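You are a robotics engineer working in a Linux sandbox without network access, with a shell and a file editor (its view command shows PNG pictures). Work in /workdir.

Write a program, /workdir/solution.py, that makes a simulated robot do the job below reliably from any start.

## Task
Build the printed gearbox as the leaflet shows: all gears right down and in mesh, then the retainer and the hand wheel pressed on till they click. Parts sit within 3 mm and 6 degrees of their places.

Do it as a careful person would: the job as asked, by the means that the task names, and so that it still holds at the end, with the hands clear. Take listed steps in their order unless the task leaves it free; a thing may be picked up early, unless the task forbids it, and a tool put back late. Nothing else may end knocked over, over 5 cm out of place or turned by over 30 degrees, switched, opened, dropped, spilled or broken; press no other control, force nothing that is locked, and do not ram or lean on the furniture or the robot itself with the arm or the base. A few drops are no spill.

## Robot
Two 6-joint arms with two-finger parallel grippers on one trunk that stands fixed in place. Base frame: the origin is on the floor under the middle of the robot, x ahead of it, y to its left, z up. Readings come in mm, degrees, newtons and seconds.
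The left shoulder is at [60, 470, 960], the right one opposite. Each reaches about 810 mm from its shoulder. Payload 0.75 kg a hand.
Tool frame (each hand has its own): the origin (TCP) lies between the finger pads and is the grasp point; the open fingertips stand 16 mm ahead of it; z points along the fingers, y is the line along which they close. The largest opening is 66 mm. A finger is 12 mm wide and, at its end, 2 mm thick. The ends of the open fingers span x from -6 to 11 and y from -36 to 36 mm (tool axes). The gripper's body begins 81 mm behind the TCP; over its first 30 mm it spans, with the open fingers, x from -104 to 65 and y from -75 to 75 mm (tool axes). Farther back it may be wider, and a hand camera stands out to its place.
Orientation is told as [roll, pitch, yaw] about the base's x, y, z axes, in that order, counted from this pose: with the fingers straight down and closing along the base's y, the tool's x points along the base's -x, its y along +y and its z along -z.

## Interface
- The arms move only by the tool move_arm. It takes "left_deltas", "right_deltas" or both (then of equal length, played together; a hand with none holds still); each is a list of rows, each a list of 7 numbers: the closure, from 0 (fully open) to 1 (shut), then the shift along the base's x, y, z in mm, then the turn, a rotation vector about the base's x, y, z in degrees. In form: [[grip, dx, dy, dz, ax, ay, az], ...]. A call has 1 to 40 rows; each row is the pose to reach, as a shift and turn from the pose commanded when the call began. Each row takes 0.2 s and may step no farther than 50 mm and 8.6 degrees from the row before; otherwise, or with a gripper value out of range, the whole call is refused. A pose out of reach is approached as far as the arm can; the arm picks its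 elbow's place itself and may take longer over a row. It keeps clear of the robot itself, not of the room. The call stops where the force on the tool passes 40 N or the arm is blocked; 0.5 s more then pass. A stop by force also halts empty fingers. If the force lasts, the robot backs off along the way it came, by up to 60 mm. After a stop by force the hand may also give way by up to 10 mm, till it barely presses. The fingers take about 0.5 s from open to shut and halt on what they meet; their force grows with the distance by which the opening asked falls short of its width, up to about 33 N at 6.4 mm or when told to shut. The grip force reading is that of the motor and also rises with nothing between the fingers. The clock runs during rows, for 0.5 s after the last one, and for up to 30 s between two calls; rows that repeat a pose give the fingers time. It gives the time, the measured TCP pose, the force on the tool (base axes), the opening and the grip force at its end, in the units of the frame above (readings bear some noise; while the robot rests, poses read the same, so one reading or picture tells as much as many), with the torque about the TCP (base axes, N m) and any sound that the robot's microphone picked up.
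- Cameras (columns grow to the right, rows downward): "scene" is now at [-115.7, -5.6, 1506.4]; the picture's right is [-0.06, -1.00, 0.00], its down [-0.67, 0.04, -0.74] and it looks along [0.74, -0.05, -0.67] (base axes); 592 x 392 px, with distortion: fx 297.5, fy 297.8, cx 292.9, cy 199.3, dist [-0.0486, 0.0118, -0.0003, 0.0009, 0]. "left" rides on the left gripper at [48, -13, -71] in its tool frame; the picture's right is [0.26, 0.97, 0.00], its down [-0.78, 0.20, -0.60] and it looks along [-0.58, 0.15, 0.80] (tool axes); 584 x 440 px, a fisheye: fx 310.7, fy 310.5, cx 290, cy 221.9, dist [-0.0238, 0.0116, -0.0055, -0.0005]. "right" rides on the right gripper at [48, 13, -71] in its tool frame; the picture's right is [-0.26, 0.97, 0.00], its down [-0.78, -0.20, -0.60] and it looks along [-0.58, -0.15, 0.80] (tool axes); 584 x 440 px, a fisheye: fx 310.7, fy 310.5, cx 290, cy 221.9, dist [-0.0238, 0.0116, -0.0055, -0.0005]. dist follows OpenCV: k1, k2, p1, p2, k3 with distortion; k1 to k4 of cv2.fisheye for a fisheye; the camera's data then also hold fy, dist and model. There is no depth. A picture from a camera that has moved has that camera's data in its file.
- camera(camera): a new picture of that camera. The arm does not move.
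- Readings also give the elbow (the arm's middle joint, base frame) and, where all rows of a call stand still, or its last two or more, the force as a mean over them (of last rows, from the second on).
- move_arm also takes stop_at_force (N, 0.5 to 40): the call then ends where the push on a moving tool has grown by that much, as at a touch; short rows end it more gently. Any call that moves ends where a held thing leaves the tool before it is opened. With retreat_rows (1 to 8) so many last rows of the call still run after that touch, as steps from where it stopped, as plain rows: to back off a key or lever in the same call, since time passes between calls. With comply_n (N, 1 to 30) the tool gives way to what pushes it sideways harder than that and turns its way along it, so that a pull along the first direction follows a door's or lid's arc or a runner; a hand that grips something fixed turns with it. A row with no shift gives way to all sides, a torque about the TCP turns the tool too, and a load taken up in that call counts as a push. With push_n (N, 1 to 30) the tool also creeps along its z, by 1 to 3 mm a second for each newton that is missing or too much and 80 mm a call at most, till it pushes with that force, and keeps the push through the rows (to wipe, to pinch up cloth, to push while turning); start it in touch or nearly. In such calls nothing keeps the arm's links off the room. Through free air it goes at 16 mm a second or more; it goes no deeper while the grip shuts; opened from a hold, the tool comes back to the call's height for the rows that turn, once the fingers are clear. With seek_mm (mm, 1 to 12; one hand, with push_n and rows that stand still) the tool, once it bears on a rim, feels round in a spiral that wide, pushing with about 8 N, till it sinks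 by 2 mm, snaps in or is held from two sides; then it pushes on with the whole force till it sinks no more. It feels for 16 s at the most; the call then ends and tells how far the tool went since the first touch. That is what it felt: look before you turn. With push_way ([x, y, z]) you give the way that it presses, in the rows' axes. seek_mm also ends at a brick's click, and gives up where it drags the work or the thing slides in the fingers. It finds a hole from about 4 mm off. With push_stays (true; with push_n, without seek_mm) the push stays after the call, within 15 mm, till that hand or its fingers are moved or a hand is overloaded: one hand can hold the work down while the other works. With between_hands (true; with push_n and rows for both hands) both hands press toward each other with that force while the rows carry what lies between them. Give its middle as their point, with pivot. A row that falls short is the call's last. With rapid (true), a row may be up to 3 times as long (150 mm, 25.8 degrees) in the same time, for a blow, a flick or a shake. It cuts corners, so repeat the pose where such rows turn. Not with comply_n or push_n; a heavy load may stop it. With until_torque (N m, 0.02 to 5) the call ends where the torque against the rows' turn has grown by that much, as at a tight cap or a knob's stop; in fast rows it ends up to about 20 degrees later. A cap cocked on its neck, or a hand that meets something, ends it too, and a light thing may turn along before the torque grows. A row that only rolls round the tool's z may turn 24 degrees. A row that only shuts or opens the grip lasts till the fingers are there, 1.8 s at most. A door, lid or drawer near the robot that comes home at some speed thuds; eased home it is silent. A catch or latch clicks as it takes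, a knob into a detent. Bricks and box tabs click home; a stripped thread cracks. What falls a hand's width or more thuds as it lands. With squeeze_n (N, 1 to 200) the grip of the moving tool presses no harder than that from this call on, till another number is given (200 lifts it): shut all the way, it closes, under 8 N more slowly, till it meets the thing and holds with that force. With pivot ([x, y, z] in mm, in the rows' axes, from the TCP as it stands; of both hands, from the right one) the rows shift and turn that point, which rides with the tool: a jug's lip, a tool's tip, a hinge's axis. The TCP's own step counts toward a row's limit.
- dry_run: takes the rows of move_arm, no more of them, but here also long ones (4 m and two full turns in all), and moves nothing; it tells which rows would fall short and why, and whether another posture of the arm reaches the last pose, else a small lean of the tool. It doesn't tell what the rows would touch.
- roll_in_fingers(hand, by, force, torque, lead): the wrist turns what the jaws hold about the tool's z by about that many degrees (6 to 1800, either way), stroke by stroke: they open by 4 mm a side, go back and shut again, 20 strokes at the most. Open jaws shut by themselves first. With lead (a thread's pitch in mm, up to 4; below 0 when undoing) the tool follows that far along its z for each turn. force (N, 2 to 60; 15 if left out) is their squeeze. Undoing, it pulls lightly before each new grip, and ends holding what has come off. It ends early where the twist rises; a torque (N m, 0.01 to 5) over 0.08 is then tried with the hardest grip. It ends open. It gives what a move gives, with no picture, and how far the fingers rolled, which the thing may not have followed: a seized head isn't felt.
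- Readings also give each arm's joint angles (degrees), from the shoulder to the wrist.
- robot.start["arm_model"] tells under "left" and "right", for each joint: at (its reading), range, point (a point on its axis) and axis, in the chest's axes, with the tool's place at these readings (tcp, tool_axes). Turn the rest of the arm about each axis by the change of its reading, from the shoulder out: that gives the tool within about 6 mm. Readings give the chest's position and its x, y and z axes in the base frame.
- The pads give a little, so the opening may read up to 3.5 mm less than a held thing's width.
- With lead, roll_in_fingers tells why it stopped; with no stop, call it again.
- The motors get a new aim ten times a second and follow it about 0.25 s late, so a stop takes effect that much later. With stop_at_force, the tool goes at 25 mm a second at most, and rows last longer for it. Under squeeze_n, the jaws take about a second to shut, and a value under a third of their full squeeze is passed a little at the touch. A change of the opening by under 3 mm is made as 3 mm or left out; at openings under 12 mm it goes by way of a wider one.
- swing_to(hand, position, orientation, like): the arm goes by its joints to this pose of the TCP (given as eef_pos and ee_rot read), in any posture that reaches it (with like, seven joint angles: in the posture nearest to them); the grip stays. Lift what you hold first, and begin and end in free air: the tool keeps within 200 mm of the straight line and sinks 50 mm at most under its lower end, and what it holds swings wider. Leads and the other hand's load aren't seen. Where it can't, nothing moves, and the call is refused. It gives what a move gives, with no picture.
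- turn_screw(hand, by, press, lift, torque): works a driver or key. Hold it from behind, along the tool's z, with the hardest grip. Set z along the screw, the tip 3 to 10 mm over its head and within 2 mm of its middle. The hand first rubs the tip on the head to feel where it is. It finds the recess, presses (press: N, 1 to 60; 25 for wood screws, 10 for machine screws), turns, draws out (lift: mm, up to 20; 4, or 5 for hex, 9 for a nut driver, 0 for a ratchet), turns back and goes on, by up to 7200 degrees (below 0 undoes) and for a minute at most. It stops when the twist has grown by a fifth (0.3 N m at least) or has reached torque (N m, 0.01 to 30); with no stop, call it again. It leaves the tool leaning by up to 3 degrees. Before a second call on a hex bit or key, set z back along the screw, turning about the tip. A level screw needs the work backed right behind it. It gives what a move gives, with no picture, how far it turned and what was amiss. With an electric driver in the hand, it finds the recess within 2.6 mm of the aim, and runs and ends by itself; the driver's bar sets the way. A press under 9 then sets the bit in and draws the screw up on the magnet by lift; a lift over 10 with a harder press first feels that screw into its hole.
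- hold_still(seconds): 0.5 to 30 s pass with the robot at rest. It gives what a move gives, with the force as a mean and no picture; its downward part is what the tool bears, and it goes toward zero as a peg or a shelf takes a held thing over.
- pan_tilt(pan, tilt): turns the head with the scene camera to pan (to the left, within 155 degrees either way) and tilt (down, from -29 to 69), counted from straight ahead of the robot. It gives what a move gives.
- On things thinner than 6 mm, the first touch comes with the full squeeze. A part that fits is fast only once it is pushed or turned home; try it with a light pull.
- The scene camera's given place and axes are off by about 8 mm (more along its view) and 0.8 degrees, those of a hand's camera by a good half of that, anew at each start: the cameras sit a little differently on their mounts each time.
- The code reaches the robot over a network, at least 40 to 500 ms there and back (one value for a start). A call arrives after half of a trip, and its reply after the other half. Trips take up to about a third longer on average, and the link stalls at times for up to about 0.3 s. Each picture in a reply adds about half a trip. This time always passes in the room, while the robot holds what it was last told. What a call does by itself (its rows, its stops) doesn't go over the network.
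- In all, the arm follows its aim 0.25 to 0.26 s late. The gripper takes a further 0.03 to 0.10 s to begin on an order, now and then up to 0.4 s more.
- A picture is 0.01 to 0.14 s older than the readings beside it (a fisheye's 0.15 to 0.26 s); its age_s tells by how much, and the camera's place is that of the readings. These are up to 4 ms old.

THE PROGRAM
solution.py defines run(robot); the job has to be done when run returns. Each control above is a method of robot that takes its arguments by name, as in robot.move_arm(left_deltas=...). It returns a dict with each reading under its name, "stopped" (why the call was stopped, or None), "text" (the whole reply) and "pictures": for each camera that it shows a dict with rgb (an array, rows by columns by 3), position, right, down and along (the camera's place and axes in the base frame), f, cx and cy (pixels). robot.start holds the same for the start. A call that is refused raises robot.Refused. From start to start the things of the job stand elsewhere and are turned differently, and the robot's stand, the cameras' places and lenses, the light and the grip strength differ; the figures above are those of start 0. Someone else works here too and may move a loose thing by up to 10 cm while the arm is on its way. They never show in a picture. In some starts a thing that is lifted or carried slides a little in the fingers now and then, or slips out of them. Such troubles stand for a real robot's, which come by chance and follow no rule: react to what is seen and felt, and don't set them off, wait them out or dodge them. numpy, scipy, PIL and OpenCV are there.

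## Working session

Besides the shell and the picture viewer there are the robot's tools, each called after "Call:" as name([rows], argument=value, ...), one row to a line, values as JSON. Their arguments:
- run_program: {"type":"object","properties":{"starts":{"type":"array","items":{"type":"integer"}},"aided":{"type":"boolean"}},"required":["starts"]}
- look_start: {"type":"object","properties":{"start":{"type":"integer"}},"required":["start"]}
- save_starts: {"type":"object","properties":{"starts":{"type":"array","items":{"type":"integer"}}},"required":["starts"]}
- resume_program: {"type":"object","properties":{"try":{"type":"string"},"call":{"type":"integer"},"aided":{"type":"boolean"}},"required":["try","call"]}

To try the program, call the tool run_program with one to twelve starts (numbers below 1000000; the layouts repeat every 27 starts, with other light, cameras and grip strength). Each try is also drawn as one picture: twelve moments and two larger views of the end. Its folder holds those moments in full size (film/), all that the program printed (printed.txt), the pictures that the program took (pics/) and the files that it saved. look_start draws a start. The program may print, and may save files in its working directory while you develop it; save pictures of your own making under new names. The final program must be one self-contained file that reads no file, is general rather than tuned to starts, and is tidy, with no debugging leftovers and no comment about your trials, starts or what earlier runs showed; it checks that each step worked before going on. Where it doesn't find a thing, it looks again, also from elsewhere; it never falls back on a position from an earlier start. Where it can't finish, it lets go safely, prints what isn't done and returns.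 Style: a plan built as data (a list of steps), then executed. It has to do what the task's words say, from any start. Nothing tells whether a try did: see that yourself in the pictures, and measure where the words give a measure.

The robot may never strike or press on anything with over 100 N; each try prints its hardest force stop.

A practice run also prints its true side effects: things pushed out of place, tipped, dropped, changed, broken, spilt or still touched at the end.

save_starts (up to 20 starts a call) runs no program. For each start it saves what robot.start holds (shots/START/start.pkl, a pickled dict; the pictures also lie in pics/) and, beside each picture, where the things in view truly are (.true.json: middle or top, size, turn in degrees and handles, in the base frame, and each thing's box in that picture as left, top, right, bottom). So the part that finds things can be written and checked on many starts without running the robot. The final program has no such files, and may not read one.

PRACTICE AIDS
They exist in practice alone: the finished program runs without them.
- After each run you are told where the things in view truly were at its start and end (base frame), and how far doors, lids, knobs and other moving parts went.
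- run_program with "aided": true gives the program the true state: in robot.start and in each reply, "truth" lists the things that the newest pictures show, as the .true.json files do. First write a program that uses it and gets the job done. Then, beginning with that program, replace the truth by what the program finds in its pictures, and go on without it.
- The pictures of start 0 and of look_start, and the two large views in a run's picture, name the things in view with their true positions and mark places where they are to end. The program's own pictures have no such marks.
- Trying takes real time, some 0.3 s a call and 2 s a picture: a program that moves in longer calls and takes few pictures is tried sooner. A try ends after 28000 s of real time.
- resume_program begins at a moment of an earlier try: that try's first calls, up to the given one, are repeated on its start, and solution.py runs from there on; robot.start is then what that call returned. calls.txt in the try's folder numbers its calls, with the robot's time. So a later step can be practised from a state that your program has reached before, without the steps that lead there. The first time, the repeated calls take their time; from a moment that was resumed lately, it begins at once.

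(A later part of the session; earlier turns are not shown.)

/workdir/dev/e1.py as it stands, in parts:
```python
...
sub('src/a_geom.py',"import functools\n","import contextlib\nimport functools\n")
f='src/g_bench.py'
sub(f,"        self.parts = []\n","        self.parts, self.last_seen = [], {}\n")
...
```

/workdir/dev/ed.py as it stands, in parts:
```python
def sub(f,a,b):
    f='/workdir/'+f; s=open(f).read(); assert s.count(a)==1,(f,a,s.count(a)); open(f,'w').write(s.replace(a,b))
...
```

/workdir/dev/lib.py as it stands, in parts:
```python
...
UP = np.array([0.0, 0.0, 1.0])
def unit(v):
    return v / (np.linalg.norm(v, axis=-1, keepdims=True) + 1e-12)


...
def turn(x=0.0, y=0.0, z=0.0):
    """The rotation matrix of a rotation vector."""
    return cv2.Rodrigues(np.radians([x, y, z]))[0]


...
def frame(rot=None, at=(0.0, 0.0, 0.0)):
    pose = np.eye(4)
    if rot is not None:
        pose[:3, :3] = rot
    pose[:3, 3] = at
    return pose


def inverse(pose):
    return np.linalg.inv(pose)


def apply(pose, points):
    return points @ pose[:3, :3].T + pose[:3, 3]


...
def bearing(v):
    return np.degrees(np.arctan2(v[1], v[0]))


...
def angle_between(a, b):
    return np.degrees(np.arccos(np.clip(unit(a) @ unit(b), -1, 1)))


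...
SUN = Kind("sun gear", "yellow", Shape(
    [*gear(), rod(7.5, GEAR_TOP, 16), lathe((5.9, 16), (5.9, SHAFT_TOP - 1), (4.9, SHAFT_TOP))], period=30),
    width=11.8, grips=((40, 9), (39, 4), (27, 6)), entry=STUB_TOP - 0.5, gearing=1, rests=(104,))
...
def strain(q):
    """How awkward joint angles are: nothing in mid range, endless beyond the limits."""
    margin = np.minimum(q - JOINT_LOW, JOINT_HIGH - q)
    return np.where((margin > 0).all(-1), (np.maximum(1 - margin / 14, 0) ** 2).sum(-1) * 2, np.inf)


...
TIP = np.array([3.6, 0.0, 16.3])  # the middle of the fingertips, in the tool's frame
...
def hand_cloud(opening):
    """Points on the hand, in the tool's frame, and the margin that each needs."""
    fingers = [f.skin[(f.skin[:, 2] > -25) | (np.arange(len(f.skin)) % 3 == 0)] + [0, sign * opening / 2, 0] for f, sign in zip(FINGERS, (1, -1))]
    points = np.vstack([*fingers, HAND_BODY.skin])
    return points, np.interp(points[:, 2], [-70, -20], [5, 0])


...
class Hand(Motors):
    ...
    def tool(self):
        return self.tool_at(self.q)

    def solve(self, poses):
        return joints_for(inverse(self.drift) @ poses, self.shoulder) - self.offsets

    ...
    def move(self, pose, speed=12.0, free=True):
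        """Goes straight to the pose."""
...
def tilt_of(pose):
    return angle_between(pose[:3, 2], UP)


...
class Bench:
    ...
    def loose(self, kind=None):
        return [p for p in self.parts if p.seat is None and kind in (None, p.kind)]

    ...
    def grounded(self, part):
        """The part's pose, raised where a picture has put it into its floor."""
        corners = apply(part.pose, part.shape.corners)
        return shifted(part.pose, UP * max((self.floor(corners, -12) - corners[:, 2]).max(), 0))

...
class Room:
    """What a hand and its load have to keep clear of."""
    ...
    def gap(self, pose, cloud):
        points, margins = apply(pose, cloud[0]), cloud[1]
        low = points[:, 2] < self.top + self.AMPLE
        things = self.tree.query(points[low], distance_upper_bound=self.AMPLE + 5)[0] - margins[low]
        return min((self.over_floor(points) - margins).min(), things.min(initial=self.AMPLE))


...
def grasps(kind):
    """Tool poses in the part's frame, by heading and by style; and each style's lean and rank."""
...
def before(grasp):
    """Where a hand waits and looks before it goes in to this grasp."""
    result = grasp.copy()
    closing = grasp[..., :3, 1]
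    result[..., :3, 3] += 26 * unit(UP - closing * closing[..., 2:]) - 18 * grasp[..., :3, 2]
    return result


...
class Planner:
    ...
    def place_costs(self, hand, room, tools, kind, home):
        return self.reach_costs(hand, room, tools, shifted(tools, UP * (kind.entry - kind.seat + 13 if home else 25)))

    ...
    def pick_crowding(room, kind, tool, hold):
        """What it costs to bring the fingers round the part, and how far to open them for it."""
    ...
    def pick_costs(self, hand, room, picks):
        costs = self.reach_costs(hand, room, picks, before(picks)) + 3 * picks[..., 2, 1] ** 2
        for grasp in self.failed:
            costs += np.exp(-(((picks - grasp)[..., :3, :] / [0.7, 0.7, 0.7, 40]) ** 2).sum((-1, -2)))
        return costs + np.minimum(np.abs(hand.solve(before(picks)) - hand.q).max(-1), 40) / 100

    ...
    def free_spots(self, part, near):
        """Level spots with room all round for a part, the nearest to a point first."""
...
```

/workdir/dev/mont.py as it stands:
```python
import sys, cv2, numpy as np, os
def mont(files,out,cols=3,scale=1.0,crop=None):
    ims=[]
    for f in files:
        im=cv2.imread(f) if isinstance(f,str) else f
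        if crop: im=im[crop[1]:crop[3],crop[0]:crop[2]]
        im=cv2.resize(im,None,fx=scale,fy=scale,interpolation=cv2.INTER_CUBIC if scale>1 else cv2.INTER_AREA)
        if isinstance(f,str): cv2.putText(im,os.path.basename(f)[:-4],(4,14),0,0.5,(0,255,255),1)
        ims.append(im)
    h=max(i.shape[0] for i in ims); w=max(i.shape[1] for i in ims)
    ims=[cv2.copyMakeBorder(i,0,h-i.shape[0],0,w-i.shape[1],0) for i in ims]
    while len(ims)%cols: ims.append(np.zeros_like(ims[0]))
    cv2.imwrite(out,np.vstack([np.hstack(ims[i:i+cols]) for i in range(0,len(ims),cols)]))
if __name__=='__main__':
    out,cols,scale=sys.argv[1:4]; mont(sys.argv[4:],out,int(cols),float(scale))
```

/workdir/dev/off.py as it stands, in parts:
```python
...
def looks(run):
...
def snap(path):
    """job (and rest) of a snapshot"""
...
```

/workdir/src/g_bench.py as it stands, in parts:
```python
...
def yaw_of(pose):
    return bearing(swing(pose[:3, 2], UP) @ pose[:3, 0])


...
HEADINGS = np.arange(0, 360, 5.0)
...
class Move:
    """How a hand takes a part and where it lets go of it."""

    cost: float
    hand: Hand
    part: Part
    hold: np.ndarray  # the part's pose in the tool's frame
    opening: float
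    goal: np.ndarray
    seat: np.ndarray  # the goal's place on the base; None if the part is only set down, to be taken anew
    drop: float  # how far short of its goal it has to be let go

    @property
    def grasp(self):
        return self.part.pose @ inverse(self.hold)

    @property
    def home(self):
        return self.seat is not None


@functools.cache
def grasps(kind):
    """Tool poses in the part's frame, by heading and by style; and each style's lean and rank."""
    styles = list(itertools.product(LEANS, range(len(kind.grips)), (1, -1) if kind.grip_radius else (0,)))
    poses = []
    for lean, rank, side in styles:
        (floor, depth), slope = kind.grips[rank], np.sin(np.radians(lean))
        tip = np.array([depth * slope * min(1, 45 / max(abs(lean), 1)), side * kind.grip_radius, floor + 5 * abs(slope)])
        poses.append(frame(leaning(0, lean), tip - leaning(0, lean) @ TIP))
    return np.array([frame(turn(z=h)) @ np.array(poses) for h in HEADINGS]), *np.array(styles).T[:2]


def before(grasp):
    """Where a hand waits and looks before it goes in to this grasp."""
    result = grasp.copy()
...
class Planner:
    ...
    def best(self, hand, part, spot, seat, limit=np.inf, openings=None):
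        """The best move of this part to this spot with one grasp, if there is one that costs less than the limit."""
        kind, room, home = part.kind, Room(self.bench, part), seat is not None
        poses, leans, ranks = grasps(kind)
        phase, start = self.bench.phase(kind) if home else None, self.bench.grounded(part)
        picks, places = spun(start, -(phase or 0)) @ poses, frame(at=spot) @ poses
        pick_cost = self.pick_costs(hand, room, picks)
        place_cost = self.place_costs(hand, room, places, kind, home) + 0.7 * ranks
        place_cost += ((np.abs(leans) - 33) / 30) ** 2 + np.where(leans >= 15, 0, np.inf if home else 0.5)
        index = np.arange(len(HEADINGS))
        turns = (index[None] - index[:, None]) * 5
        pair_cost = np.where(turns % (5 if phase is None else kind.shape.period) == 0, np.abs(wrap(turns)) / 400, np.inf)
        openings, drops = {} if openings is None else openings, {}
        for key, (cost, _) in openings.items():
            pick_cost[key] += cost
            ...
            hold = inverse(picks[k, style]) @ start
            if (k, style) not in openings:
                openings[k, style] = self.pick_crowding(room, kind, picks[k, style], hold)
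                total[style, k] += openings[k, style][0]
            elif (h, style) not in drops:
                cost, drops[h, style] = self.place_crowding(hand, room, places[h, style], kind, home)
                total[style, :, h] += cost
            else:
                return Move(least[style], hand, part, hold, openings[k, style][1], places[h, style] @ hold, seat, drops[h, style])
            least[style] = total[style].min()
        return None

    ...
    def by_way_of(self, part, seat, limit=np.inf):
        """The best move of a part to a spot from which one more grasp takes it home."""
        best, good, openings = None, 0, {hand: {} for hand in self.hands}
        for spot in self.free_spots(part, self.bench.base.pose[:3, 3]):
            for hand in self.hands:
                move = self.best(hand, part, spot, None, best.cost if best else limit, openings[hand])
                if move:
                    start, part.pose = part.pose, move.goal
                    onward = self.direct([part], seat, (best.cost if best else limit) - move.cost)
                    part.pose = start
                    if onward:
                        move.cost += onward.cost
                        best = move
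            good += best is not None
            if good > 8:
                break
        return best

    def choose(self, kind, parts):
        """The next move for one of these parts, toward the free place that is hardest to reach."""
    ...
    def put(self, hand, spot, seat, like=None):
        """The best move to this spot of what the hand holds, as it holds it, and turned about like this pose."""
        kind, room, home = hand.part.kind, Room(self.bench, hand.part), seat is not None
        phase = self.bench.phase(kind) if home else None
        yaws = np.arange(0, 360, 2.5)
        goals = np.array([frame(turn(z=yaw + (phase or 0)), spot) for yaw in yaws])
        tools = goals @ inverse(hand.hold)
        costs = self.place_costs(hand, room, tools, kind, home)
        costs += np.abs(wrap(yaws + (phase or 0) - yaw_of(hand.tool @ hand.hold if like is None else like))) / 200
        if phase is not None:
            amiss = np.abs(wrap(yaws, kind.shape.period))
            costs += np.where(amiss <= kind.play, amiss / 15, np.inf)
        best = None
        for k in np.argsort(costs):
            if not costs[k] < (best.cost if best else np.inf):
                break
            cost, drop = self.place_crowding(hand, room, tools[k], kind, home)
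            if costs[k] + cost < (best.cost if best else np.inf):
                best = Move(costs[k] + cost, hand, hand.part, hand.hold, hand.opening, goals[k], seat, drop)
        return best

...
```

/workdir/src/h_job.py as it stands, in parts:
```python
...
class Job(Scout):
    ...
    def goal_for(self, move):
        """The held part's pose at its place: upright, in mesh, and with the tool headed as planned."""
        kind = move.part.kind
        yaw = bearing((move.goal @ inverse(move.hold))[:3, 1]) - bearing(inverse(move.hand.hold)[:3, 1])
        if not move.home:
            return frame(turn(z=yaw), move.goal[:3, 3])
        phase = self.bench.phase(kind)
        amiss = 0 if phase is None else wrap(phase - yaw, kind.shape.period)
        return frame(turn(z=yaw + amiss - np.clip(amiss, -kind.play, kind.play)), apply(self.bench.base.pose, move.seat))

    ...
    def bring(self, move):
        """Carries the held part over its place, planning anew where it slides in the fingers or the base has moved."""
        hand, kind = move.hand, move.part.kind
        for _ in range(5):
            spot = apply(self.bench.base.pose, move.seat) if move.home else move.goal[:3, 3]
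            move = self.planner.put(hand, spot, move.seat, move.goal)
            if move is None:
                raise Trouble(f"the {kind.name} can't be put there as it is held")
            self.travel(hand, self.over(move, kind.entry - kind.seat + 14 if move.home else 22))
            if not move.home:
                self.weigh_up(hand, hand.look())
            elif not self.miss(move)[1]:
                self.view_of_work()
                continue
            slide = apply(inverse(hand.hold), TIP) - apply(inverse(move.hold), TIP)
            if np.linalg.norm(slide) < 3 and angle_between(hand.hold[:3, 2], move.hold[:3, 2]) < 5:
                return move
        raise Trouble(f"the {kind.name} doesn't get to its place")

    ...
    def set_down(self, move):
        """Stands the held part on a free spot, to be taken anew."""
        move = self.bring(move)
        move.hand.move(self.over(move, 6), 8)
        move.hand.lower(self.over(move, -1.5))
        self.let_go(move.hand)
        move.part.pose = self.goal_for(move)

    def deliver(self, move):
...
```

```bash
cd /workdir && cat > dev/t_side.py <<'EOF'
import sys; sys.path.insert(0,'/workdir/dev')
from off import *
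import time
run,call=sys.argv[1],int(sys.argv[2])
job,=snap(run+'/snap_027_step.pkl')
L=looks(run); L=L[min(c for c in L if c>call)]
b=job.bench; P=job.planner
sun=b.loose(SUN)[0]; sun.pose=[p for n,p,s in L['parts'] if n==SUN.name][0]
print(sun.pose, tilt_of(sun.pose), b.board.pose[:3,3])
hand=job.hands[0]; room=Room(b,sun)
poses,leans,ranks=grasps(SUN); start=b.grounded(sun); print('raised',start[2,3]-sun.pose[2,3])
picks=start@poses
st=np.maximum(strain(hand.solve(picks)),strain(hand.solve(before(picks))))
pc=P.pick_costs(hand,room,picks)
for s in range(len(leans)):
    k=pc[:,s].argmin()
    if np.isfinite(st[:,s].min()) and abs(leans[s])>=50:
        hold=inverse(picks[k,s])@start
        pl=[]
        for spot in P.free_spots(sun,b.base.pose[:3,3])[:40]:
            pl.append(P.place_costs(hand,room,frame(at=spot)@poses[:,s],SUN,False).min())
        print(leans[s],ranks[s],'strain %.1f pick %.1f'%(st[:,s].min(),pc[k,s]),'lean %.0f'%angle_between(picks[k,s][:3,2],-UP),hand.solve(picks[k,s]).round(),'gap %.1f'%room.gap(picks[k,s],hand_cloud(34)),P.pick_crowding(room,SUN,picks[k,s],hold),'place',np.sort(pl)[:3])
EOF
python3 dev/t_side.py 028_start7 30; python3 dev/t_side.py 028_start18 30
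```

```text
[[ -0.25  -0.1   -0.96 384.02]
 [ -0.26   0.96  -0.03 124.1 ]
 [  0.93   0.25  -0.26 761.  ]
 [  0.     0.     0.     1.  ]] 105.27188141020488 [548.5  -64.47 750.77]
raised 0.48134584760953203
-85.0 0.0 strain 0.0 pick 0.4 lean 20 [-58.  33. 108.  33.  35. -87.] gap 4.2 (np.float64(0.8638246936472505), 33.8) place [inf inf inf]
-85.0 1.0 strain 0.0 pick 0.4 lean 20 [-58.  32. 108.  32.  35. -87.] gap 7.0 (np.float64(0.19206607539314902), 33.8) place [inf inf inf]
-85.0 2.0 strain 0.0 pick 0.4 lean 20 [-57.  33. 106.  31.  35. -84.] gap 9.1 (np.float64(0.004002149283867553), 33.8) place [inf inf inf]
-80.0 0.0 strain 0.0 pick 0.4 lean 25 [-60.  33. 110.  43.  34. -99.] gap 3.6 (np.float64(1.066838089213431), 33.8) place [inf inf inf]
-80.0 1.0 strain 0.0 pick 0.4 lean 25 [-60.  32. 110.  43.  34. -98.] gap 6.5 (np.float64(0.26967047939749855), 33.8) place [inf inf inf]
-80.0 2.0 strain 0.0 pick 0.4 lean 25 [-59.  33. 109.  42.  34. -96.] gap 8.6 (np.float64(0.023492323526845448), 33.8) place [inf inf inf]
-75.0 0.0 strain 0.0 pick 0.4 lean 30 [ -62.   33.  112.   54.   35. -110.] gap 3.0 (np.float64(1.2781950800152853), 33.8) place [inf inf inf]
-75.0 1.0 strain 0.0 pick 0.4 lean 30 [ -62.   33.  112.   54.   35. -110.] gap 6.1 (np.float64(0.35448569988301526), 33.8) place [inf inf inf]
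-75.0 2.0 strain 0.0 pick 0.4 lean 30 [ -61.   33.  110.   53.   35. -107.] gap 8.1 (np.float64(0.056645509123856526), 33.8) place [inf inf inf]
-70.0 0.0 strain 0.0 pick 0.4 lean 35 [ -65.   34.  113.   64.   37. -121.] gap 2.5 (np.float64(1.4930062550347285), 33.8) place [inf inf inf]
-70.0 1.0 strain 0.0 pick 0.4 lean 35 [ -65.   34.  113.   63.   37. -121.] gap 5.7 (np.float64(0.44355175724297), 33.8) place [inf inf inf]
-70.0 2.0 strain 0.0 pick 0.4 lean 35 [ -63.   34.  112.   63.   37. -119.] gap 7.7 (np.float64(0.1004220797332317), 33.8) place [inf inf inf]
-65.0 0.0 strain 0.0 pick inf lean 43 [ -69.   41.  102.   56.   56. -111.] gap -9.9 (inf, 19.8) place [0. 0. 0.]
-65.0 1.0 strain 0.0 pick 0.4 lean 40 [ -67.   35.  114.   72.   40. -130.] gap -5.3 (inf, 19.8) place [0. 0. 0.]
-65.0 2.0 strain 0.0 pick 0.4 lean 40 [ -65.   35.  113.   72.   40. -128.] gap 2.7 (np.float64(1.407042024956858), 33.8) place [inf inf inf]
-60.0 0.0 strain 0.0 pick inf lean 47 [ -71.   43.  103.   62.   57. -117.] gap -24.2 (inf, 19.8) place [0. 0. 0.]
-60.0 1.0 strain 0.0 pick 0.4 lean 45 [ -69.   37.  115.   78.   44. -138.] gap -18.9 (inf, 19.8) place [0. 0. 0.]
-60.0 2.0 strain 0.0 pick 0.4 lean 45 [ -67.   37.  114.   79.   43. -137.] gap -12.7 (inf, 19.8) place [0. 0. 0.]
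-55.0 0.0 strain 0.0 pick inf lean 52 [ -72.   44.  104.   67.   60. -123.] gap -39.1 (inf, 19.8) place [0. 0. 0.]
-55.0 1.0 strain 0.0 pick inf lean 52 [ -72.   44.  104.   67.   60. -122.] gap -36.2 (inf, 19.8) place [0. 0. 0.]
-55.0 2.0 strain 0.0 pick inf lean 52 [ -71.   44.  103.   68.   59. -121.] gap -31.1 (inf, 19.8) place [0. 0. 0.]
-50.0 0.0 strain 0.0 pick inf lean 57 [ -74.   46.  105.   72.   62. -128.] gap -54.2 (inf, 19.8) place [0. 0. 0.]
-50.0 1.0 strain 0.0 pick inf lean 57 [ -74.   45.  105.   72.   62. -128.] gap -53.0 (inf, 19.8) place [0. 0. 0.]
-50.0 2.0 strain 0.0 pick inf lean 57 [ -72.   45.  104.   73.   62. -127.] gap -44.5 (inf, 19.8) place [0. 0. 0.]
50.0 0.0 strain 0.0 pick inf lean 152 [ -59.   98.   69.  155.  141. -136.] gap -229.8 (inf, 19.8) place [0. 0. 0.]
50.0 1.0 strain 0.0 pick inf lean 152 [ -58.   99.   68.  155.  140. -136.] gap -232.8 (inf, 19.8) place [0. 0. 0.]
50.0 2.0 strain 0.0 pick inf lean 152 [ -57.   98.   68.  157.  139. -135.] gap -228.3 (inf, 19.8) place [0. 0. 0.]
55.0 0.0 strain 0.0 pick inf lean 156 [ -56.  100.   65.  163.  142. -131.] gap -235.6 (inf, 19.8) place [0. 0. 0.]
55.0 1.0 strain 0.0 pick inf lean 156 [ -56.  101.   64.  163.  142. -131.] gap -238.4 (inf, 19.8) place [0. 0. 0.]
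55.0 2.0 strain 0.0 pick inf lean 156 [ -54.  100.   64.  165.  141. -131.] gap -234.0 (inf, 19.8) place [0. 0. 0.]
60.0 0.0 strain 0.0 pick inf lean 160 [ -53.  102.   61.  171.  143. -126.] gap -239.5 (inf, 19.8) place [0. 0. 0.]
60.0 1.0 strain 0.0 pick inf lean 160 [ -53.  102.   60.  172.  143. -126.] gap -242.3 (inf, 19.8) place [0. 0. 0.]
60.0 2.0 strain 0.0 pick inf lean 160 [ -52.  102.   59.  173.  141. -127.] gap -237.9 (inf, 19.8) place [0. 0. 0.]
65.0 0.0 strain 0.0 pick inf lean 163 [ -51.  103.   57.  180.  143. -122.] gap -241.6 (inf, 19.8) place [0. 0. 0.]
65.0 1.0 strain 0.0 pick inf lean 163 [ -51.  104.   56.  180.  143. -122.] gap -244.3 (inf, 19.8) place [0. 0. 0.]
65.0 2.0 strain 0.0 pick inf lean 163 [ -49.  104.   55. -179.  141. -123.] gap -239.9 (inf, 19.8) place [0. 0. 0.]
70.0 0.0 strain 0.0 pick inf lean 165 [ -49.  105.   52. -172.  143. -118.] gap -241.8 (inf, 19.8) place [0. 0. 0.]
70.0 1.0 strain 0.0 pick inf lean 165 [ -48.  106.   51. -172.  142. -118.] gap -244.4 (inf, 19.8) place [0. 0. 0.]
70.0 2.0 strain 0.0 pick inf lean 165 [ -47.  106.   50. -172.  141. -119.] gap -240.1 (inf, 19.8) place [0. 0. 0.]
75.0 0.0 strain 0.0 pick inf lean 166 [ -46.  107.   47. -165.  142. -115.] gap -241.1 (inf, 19.8) place [0. 0. 0.]
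75.0 1.0 strain 0.0 pick inf lean 166 [ -46.  108.   46. -165.  142. -115.] gap -243.5 (inf, 19.8) place [0. 0. 0.]
75.0 2.0 strain 0.0 pick 1.6 lean 50 [-67.  56.  72.  40.  87.  95.] gap -1.7 (inf, 19.8) place [0. 0. 0.]
80.0 0.0 strain 0.0 pick inf lean 165 [ -44.  109.   42. -158.  141. -112.] gap -243.2 (inf, 19.8) place [0. 0. 0.]
80.0 1.0 strain 0.0 pick inf lean 165 [ -44.  110.   40. -159.  140. -113.] gap -245.5 (inf, 19.8) place [0. 0. 0.]
80.0 2.0 strain 0.0 pick 0.4 lean 25 [-60.  33. 109.  43.  34.  83.] gap 5.4 (inf, 19.8) place [inf inf inf]
85.0 0.0 strain 0.0 pick 0.4 lean 20 [-59.  33. 109.  33.  34.  92.] gap 2.8 (inf, 19.8) place [inf inf inf]
85.0 1.0 strain 0.0 pick 0.4 lean 20 [-59.  32. 109.  33.  35.  92.] gap 3.1 (inf, 19.8) place [inf inf inf]
85.0 2.0 strain 0.0 pick 0.4 lean 20 [-57.  33. 107.  32.  35.  94.] gap 9.1 (np.float64(0.020230366882640537), 33.8) place [inf inf inf]
[[ -0.22   0.11  -0.97 379.25]
 [  0.27   0.96   0.05 151.37]
 [  0.94  -0.25  -0.24 758.24]
 [  0.     0.     0.     1.  ]] 104.08772649499839 [544.24 -60.84 748.09]
raised 0.0
-85.0 0.0 strain 0.0 pick 0.4 lean 19 [-57.  30. 114.  35.  27. -80.] gap 4.6 (np.float64(0.7404021549954728), 33.8) place [inf inf inf]
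-85.0 1.0 strain 0.0 pick 0.4 lean 19 [-57.  29. 114.  35.  28. -79.] gap 7.4 (np.float64(0.13718126996154761), 33.8) place [inf inf inf]
-85.0 2.0 strain 0.0 pick 0.4 lean 19 [-55.  30. 113.  34.  28. -76.] gap 9.3 (np.float64(0.0014692438629118614), 33.8) place [inf inf inf]
-80.0 0.0 strain 0.0 pick 0.4 lean 24 [-59.  30. 117.  49.  26. -94.] gap 4.0 (np.float64(0.9309940463779038), 33.8) place [inf inf inf]
-80.0 1.0 strain 0.0 pick 0.4 lean 24 [-59.  29. 117.  48.  27. -94.] gap 6.9 (np.float64(0.2045392024986123), 33.8) place [inf inf inf]
-80.0 2.0 strain 0.0 pick 0.4 lean 24 [-57.  30. 115.  47.  27. -91.] gap 8.8 (np.float64(0.016698964702074548), 33.8) place [inf inf inf]
-75.0 0.0 strain 0.0 pick 0.4 lean 29 [ -61.   30.  119.   63.   27. -109.] gap 3.4 (np.float64(1.1316108130938398), 33.8) place [inf inf inf]
-75.0 1.0 strain 0.0 pick 0.4 lean 29 [ -61.   30.  119.   62.   27. -109.] gap 6.5 (np.float64(0.2802951411776249), 33.8) place [inf inf inf]
-75.0 2.0 strain 0.0 pick 0.4 lean 29 [ -59.   30.  117.   61.   27. -106.] gap 8.3 (np.float64(0.046260487137525105), 33.8) place [inf inf inf]
-70.0 0.0 strain 0.0 pick 0.4 lean 34 [ -63.   31.  120.   75.   30. -123.] gap 2.9 (np.float64(1.3375254212767667), 33.8) place [inf inf inf]
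-70.0 1.0 strain 0.0 pick 0.4 lean 34 [ -63.   31.  120.   74.   30. -122.] gap 6.1 (np.float64(0.3616283158245756), 33.8) place [inf inf inf]
-70.0 2.0 strain 0.0 pick 0.4 lean 34 [ -62.   31.  119.   73.   29. -120.] gap 7.8 (np.float64(0.08722291341005126), 33.8) place [inf inf inf]
-65.0 0.0 strain 0.0 pick 0.4 lean 39 [ -66.   32.  122.   84.   33. -134.] gap -7.5 (inf, 19.8) place [0. 0. 0.]
-65.0 1.0 strain 0.0 pick 0.4 lean 39 [ -65.   32.  122.   83.   33. -133.] gap -4.3 (inf, 19.8) place [0. 0. 0.]
-65.0 2.0 strain 0.0 pick 0.4 lean 39 [ -64.   32.  121.   83.   33. -131.] gap 3.0 (np.float64(1.3065628767851782), 33.8) place [inf inf inf]
-60.0 0.0 strain 0.0 pick inf lean 46 [-63.  32. 131. 126.  35. 181.] gap -24.1 (inf, 19.8) place [0. 0. 0.]
-60.0 1.0 strain 0.0 pick 0.4 lean 44 [ -68.   33.  123.   91.   38. -142.] gap -19.2 (inf, 19.8) place [0. 0. 0.]
-60.0 2.0 strain 0.0 pick 0.4 lean 44 [ -66.   34.  122.   91.   37. -141.] gap -11.8 (inf, 19.8) place [0. 0. 0.]
-55.0 0.0 strain 0.0 pick inf lean 51 [-66.  35. 132. 125.  42. 178.] gap -38.1 (inf, 19.8) place [0. 0. 0.]
-55.0 1.0 strain 0.0 pick inf lean 51 [-66.  34. 132. 125.  42. 179.] gap -36.7 (inf, 19.8) place [0. 0. 0.]
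-55.0 2.0 strain 0.0 pick inf lean 51 [-64.  34. 131. 126.  40. 180.] gap -30.8 (inf, 19.8) place [0. 0. 0.]
-50.0 0.0 strain 0.0 pick inf lean 56 [-68.  38. 131. 124.  49. 176.] gap -54.2 (inf, 19.8) place [0. 0. 0.]
-50.0 1.0 strain 0.0 pick inf lean 56 [-68.  37. 132. 124.  48. 176.] gap -51.8 (inf, 19.8) place [0. 0. 0.]
-50.0 2.0 strain 0.0 pick inf lean 56 [-66.  37. 131. 125.  47. 177.] gap -45.0 (inf, 19.8) place [0. 0. 0.]
50.0 0.0 strain 0.0 pick inf lean 151 [ -64.  101.   58.  128.  142. -171.] gap -227.2 (inf, 19.8) place [0. 0. 0.]
50.0 1.0 strain 0.0 pick inf lean 151 [ -64.  102.   56.  129.  141. -170.] gap -230.2 (inf, 19.8) place [0. 0. 0.]
50.0 2.0 strain 0.0 pick inf lean 151 [ -63.  101.   56.  131.  140. -170.] gap -226.0 (inf, 19.8) place [0. 0. 0.]
55.0 0.0 strain 0.0 pick inf lean 155 [ -62.  104.   51.  135.  144. -166.] gap -233.4 (inf, 19.8) place [0. 0. 0.]
55.0 1.0 strain 0.0 pick inf lean 155 [ -62.  105.   49.  136.  143. -165.] gap -236.3 (inf, 19.8) place [0. 0. 0.]
55.0 2.0 strain 0.0 pick inf lean 155 [ -61.  105.   48.  137.  142. -165.] gap -232.1 (inf, 19.8) place [0. 0. 0.]
60.0 0.0 strain 0.0 pick inf lean 159 [ -60.  107.   43.  142.  145. -160.] gap -237.8 (inf, 19.8) place [0. 0. 0.]
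60.0 1.0 strain 0.0 pick inf lean 159 [ -60.  109.   41.  143.  144. -159.] gap -240.6 (inf, 19.8) place [0. 0. 0.]
60.0 2.0 strain 0.0 pick inf lean 159 [ -59.  109.   40.  144.  143. -159.] gap -236.4 (inf, 19.8) place [0. 0. 0.]
65.0 0.0 strain 0.0 pick inf lean 162 [ -59.  112.   33.  150.  145. -154.] gap -240.3 (inf, 19.8) place [0. 0. 0.]
65.0 1.0 strain 0.0 pick inf lean 162 [ -58.  113.   30.  151.  143. -152.] gap -243.0 (inf, 19.8) place [0. 0. 0.]
65.0 2.0 strain 0.0 pick inf lean 162 [ -57.  114.   28.  152.  142. -152.] gap -238.9 (inf, 19.8) place [0. 0. 0.]
70.0 0.0 strain 0.0 pick inf lean 164 [ -57.  121.   14.  160.  139. -144.] gap -241.0 (inf, 19.8) place [0. 0. 0.]
70.0 1.0 strain 0.0 pick inf lean 164 [ -57.  122.   11.  161.  138. -144.] gap -243.6 (inf, 19.8) place [0. 0. 0.]
70.0 2.0 strain 0.0 pick inf lean 164 [ -55.  121.   11.  161.  137. -145.] gap -239.5 (inf, 19.8) place [0. 0. 0.]
75.0 0.0 strain 0.0 pick inf lean 165 [ -55.  121.   11.  165.  141. -142.] gap -239.8 (inf, 19.8) place [0. 0. 0.]
75.0 1.0 strain 0.0 pick inf lean 165 [ -55.  121.   11.  165.  141. -142.] gap -242.3 (inf, 19.8) place [0. 0. 0.]
75.0 2.0 strain 0.0 pick inf lean 165 [ -54.  121.   11.  165.  140. -143.] gap -238.3 (inf, 19.8) place [0. 0. 0.]
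80.0 0.0 strain 0.0 pick inf lean 165 [ -53.  121.   11.  170.  144. -139.] gap -241.9 (inf, 19.8) place [0.03 0.03 0.05]
80.0 1.0 strain 0.0 pick inf lean 165 [ -53.  121.   11.  170.  144. -140.] gap -244.3 (inf, 19.8) place [0.03 0.03 0.05]
80.0 2.0 strain 0.0 pick 0.4 lean 24 [-58.  30. 116.  48.  26.  87.] gap 2.1 (inf, 19.8) place [inf inf inf]
85.0 0.0 strain 0.0 pick 0.4 lean 19 [-57.  30. 115.  36.  27.  99.] gap -0.3 (inf, 19.8) place [inf inf inf]
85.0 1.0 strain 0.0 pick 0.4 lean 19 [-57.  29. 115.  36.  27.  99.] gap -0.0 (inf, 19.8) place [inf inf inf]
85.0 2.0 strain 0.0 pick 0.4 lean 19 [-56.  30. 114.  34.  28. 102.] gap 9.2 (np.float64(0.37742323230505664), 33.8) place [inf inf inf]
```

```bash
cd /workdir && cat > /tmp/e.py <<'EOF'
import sys; sys.path.insert(0,'/workdir/dev')
from ed import *
g='src/g_bench.py'; h='src/h_job.py'
sub(g,'''    goal: np.ndarray
    seat: np.ndarray  # the goal's place on the base; None if the part is only set down, to be taken anew
''','''    goal: np.ndarray
    spot: np.ndarray
    seat: np.ndarray  # the spot's place on the base; None if the part is only set down, to be taken anew
''')
sub(g,'''        return self.seat is not None


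@functools.cache
def grasps(kind):
    """Tool poses in the part's frame, by heading and by style; and each style's lean and rank."""
''','''        return self.seat is not None

    @property
    def rest(self):
        return frame(turn(z=yaw_of(self.goal)), self.spot)


def tipped(shape, tool):
    """The pose in which a part is set down by a tool at this pose in its frame: where the hand would lie too flat, a little tilted, to rock upright."""
    rot = turn(*unit(np.cross(tool[:3, 2], -UP)) * np.clip(angle_between(tool[:3, 2], -UP) - 58, 0, 22))
    return frame(rot, -UP * (shape.corners @ rot[2]).min())


@functools.cache
def grasps(kind):
    """Tool poses in the part's frame and over a spot where it is set down, by heading and by style; and each style's lean and rank."""
''')
sub(g,'''    return np.array([frame(turn(z=h)) @ np.array(poses) for h in HEADINGS]), *np.array(styles).T[:2]
''','''    headings = np.array([frame(turn(z=heading)) for heading in HEADINGS])[:, None]
    return headings @ np.array(poses), headings @ np.array([tipped(kind.shape, pose) @ pose for pose in poses]), *np.array(styles).T[:2]
''')
sub(g,"poses, leans, ranks = grasps(kind)","poses, set_downs, leans, ranks = grasps(kind)")
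sub(g,"frame(at=spot) @ poses\n","frame(at=spot) @ (poses if home else set_downs)\n")
sub(g,"places[h, style] @ hold, seat, drops[h, style])","places[h, style] @ hold, spot, seat, drops[h, style])")
sub(g,"start, part.pose = part.pose, move.goal","start, part.pose = part.pose, move.rest")
sub(g,'''        goals = np.array([frame(turn(z=yaw + (phase or 0)), spot) for yaw in yaws])
''','''        goals = np.array([frame(turn(z=yaw + (phase or 0)), spot) for yaw in yaws])
        if not home:
            goals = goals @ tipped(kind.shape, inverse(hand.hold))
''')
sub(g,"hand.opening, goals[k], seat, drop)","hand.opening, goals[k], spot, seat, drop)")
sub(h,"            return frame(turn(z=yaw), move.goal[:3, 3])","            return frame(turn(z=yaw), move.spot) @ tipped(kind.shape, inverse(move.hand.hold))")
sub(h,"if move.home else move.goal[:3, 3]\n","if move.home else move.spot\n")
sub(h,"        move.part.pose = self.goal_for(move)\n","        move.part.pose = move.rest\n")
EOF
python3 /tmp/e.py; ./mk.sh; cat > dev/t_side.py <<'EOF'
import sys; sys.path.insert(0,'/workdir/dev')
from off import *
import time
def hl(t): return f'hd {bearing(t[:3,1])-90:.0f} ln {angle_between(t[:3,2],-UP):.0f}'
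for run,call in (('028_start7',30),('028_start7',34),('028_start18',30)):
    job,=snap(run+'/snap_027_step.pkl')
    L=looks(run); L=L[min(c for c in L if c>call)]
    b=job.bench; P=job.planner
    sun=b.loose(SUN)[0]; sun.pose=[p for n,p,s in L['parts'] if n==SUN.name][0]
    t=time.time(); m=P.choose(SUN,[sun]); t=time.time()-t
    print(round(t),m and (m.hand.side,round(m.cost,1),hl(m.grasp),m.spot,hl(m.goal@inverse(m.hold)),round(tilt_of(m.goal)),apply(inverse(m.hold),TIP),m.hand.solve(m.grasp).round(),m.hand.solve(m.goal@inverse(m.hold)).round()))
EOF
python3 dev/t_side.py
```

```text
2 ('left', np.float64(4.0), 'hd 2 ln 35', array([474.62,  11.63, 750.77]), 'hd 85 ln 58', 12, array([-2.33, -0.63, 43.7 ]), array([ -65.,   34.,  113.,   63.,   37., -121.]), array([-33.,  53.,  75., -77.,  51., -66.]))
3 ('left', np.float64(4.2), 'hd 2 ln 35', array([474.62,  11.63, 750.77]), 'hd 85 ln 58', 12, array([-2.33,  0.63, 43.7 ]), array([ -64.,   34.,  113.,   61.,   37., -119.]), array([-33.,  53.,  75., -77.,  51., -66.]))
2 ('left', np.float64(4.2), 'hd -3 ln 34', array([444.32, -35.52, 748.09]), 'hd -255 ln 58', 12, array([-2.33,  0.63, 43.7 ]), array([ -63.,   31.,  120.,   74.,   30., -122.]), array([ -45.,   49.,   86., -106.,   26.,  -51.]))
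```

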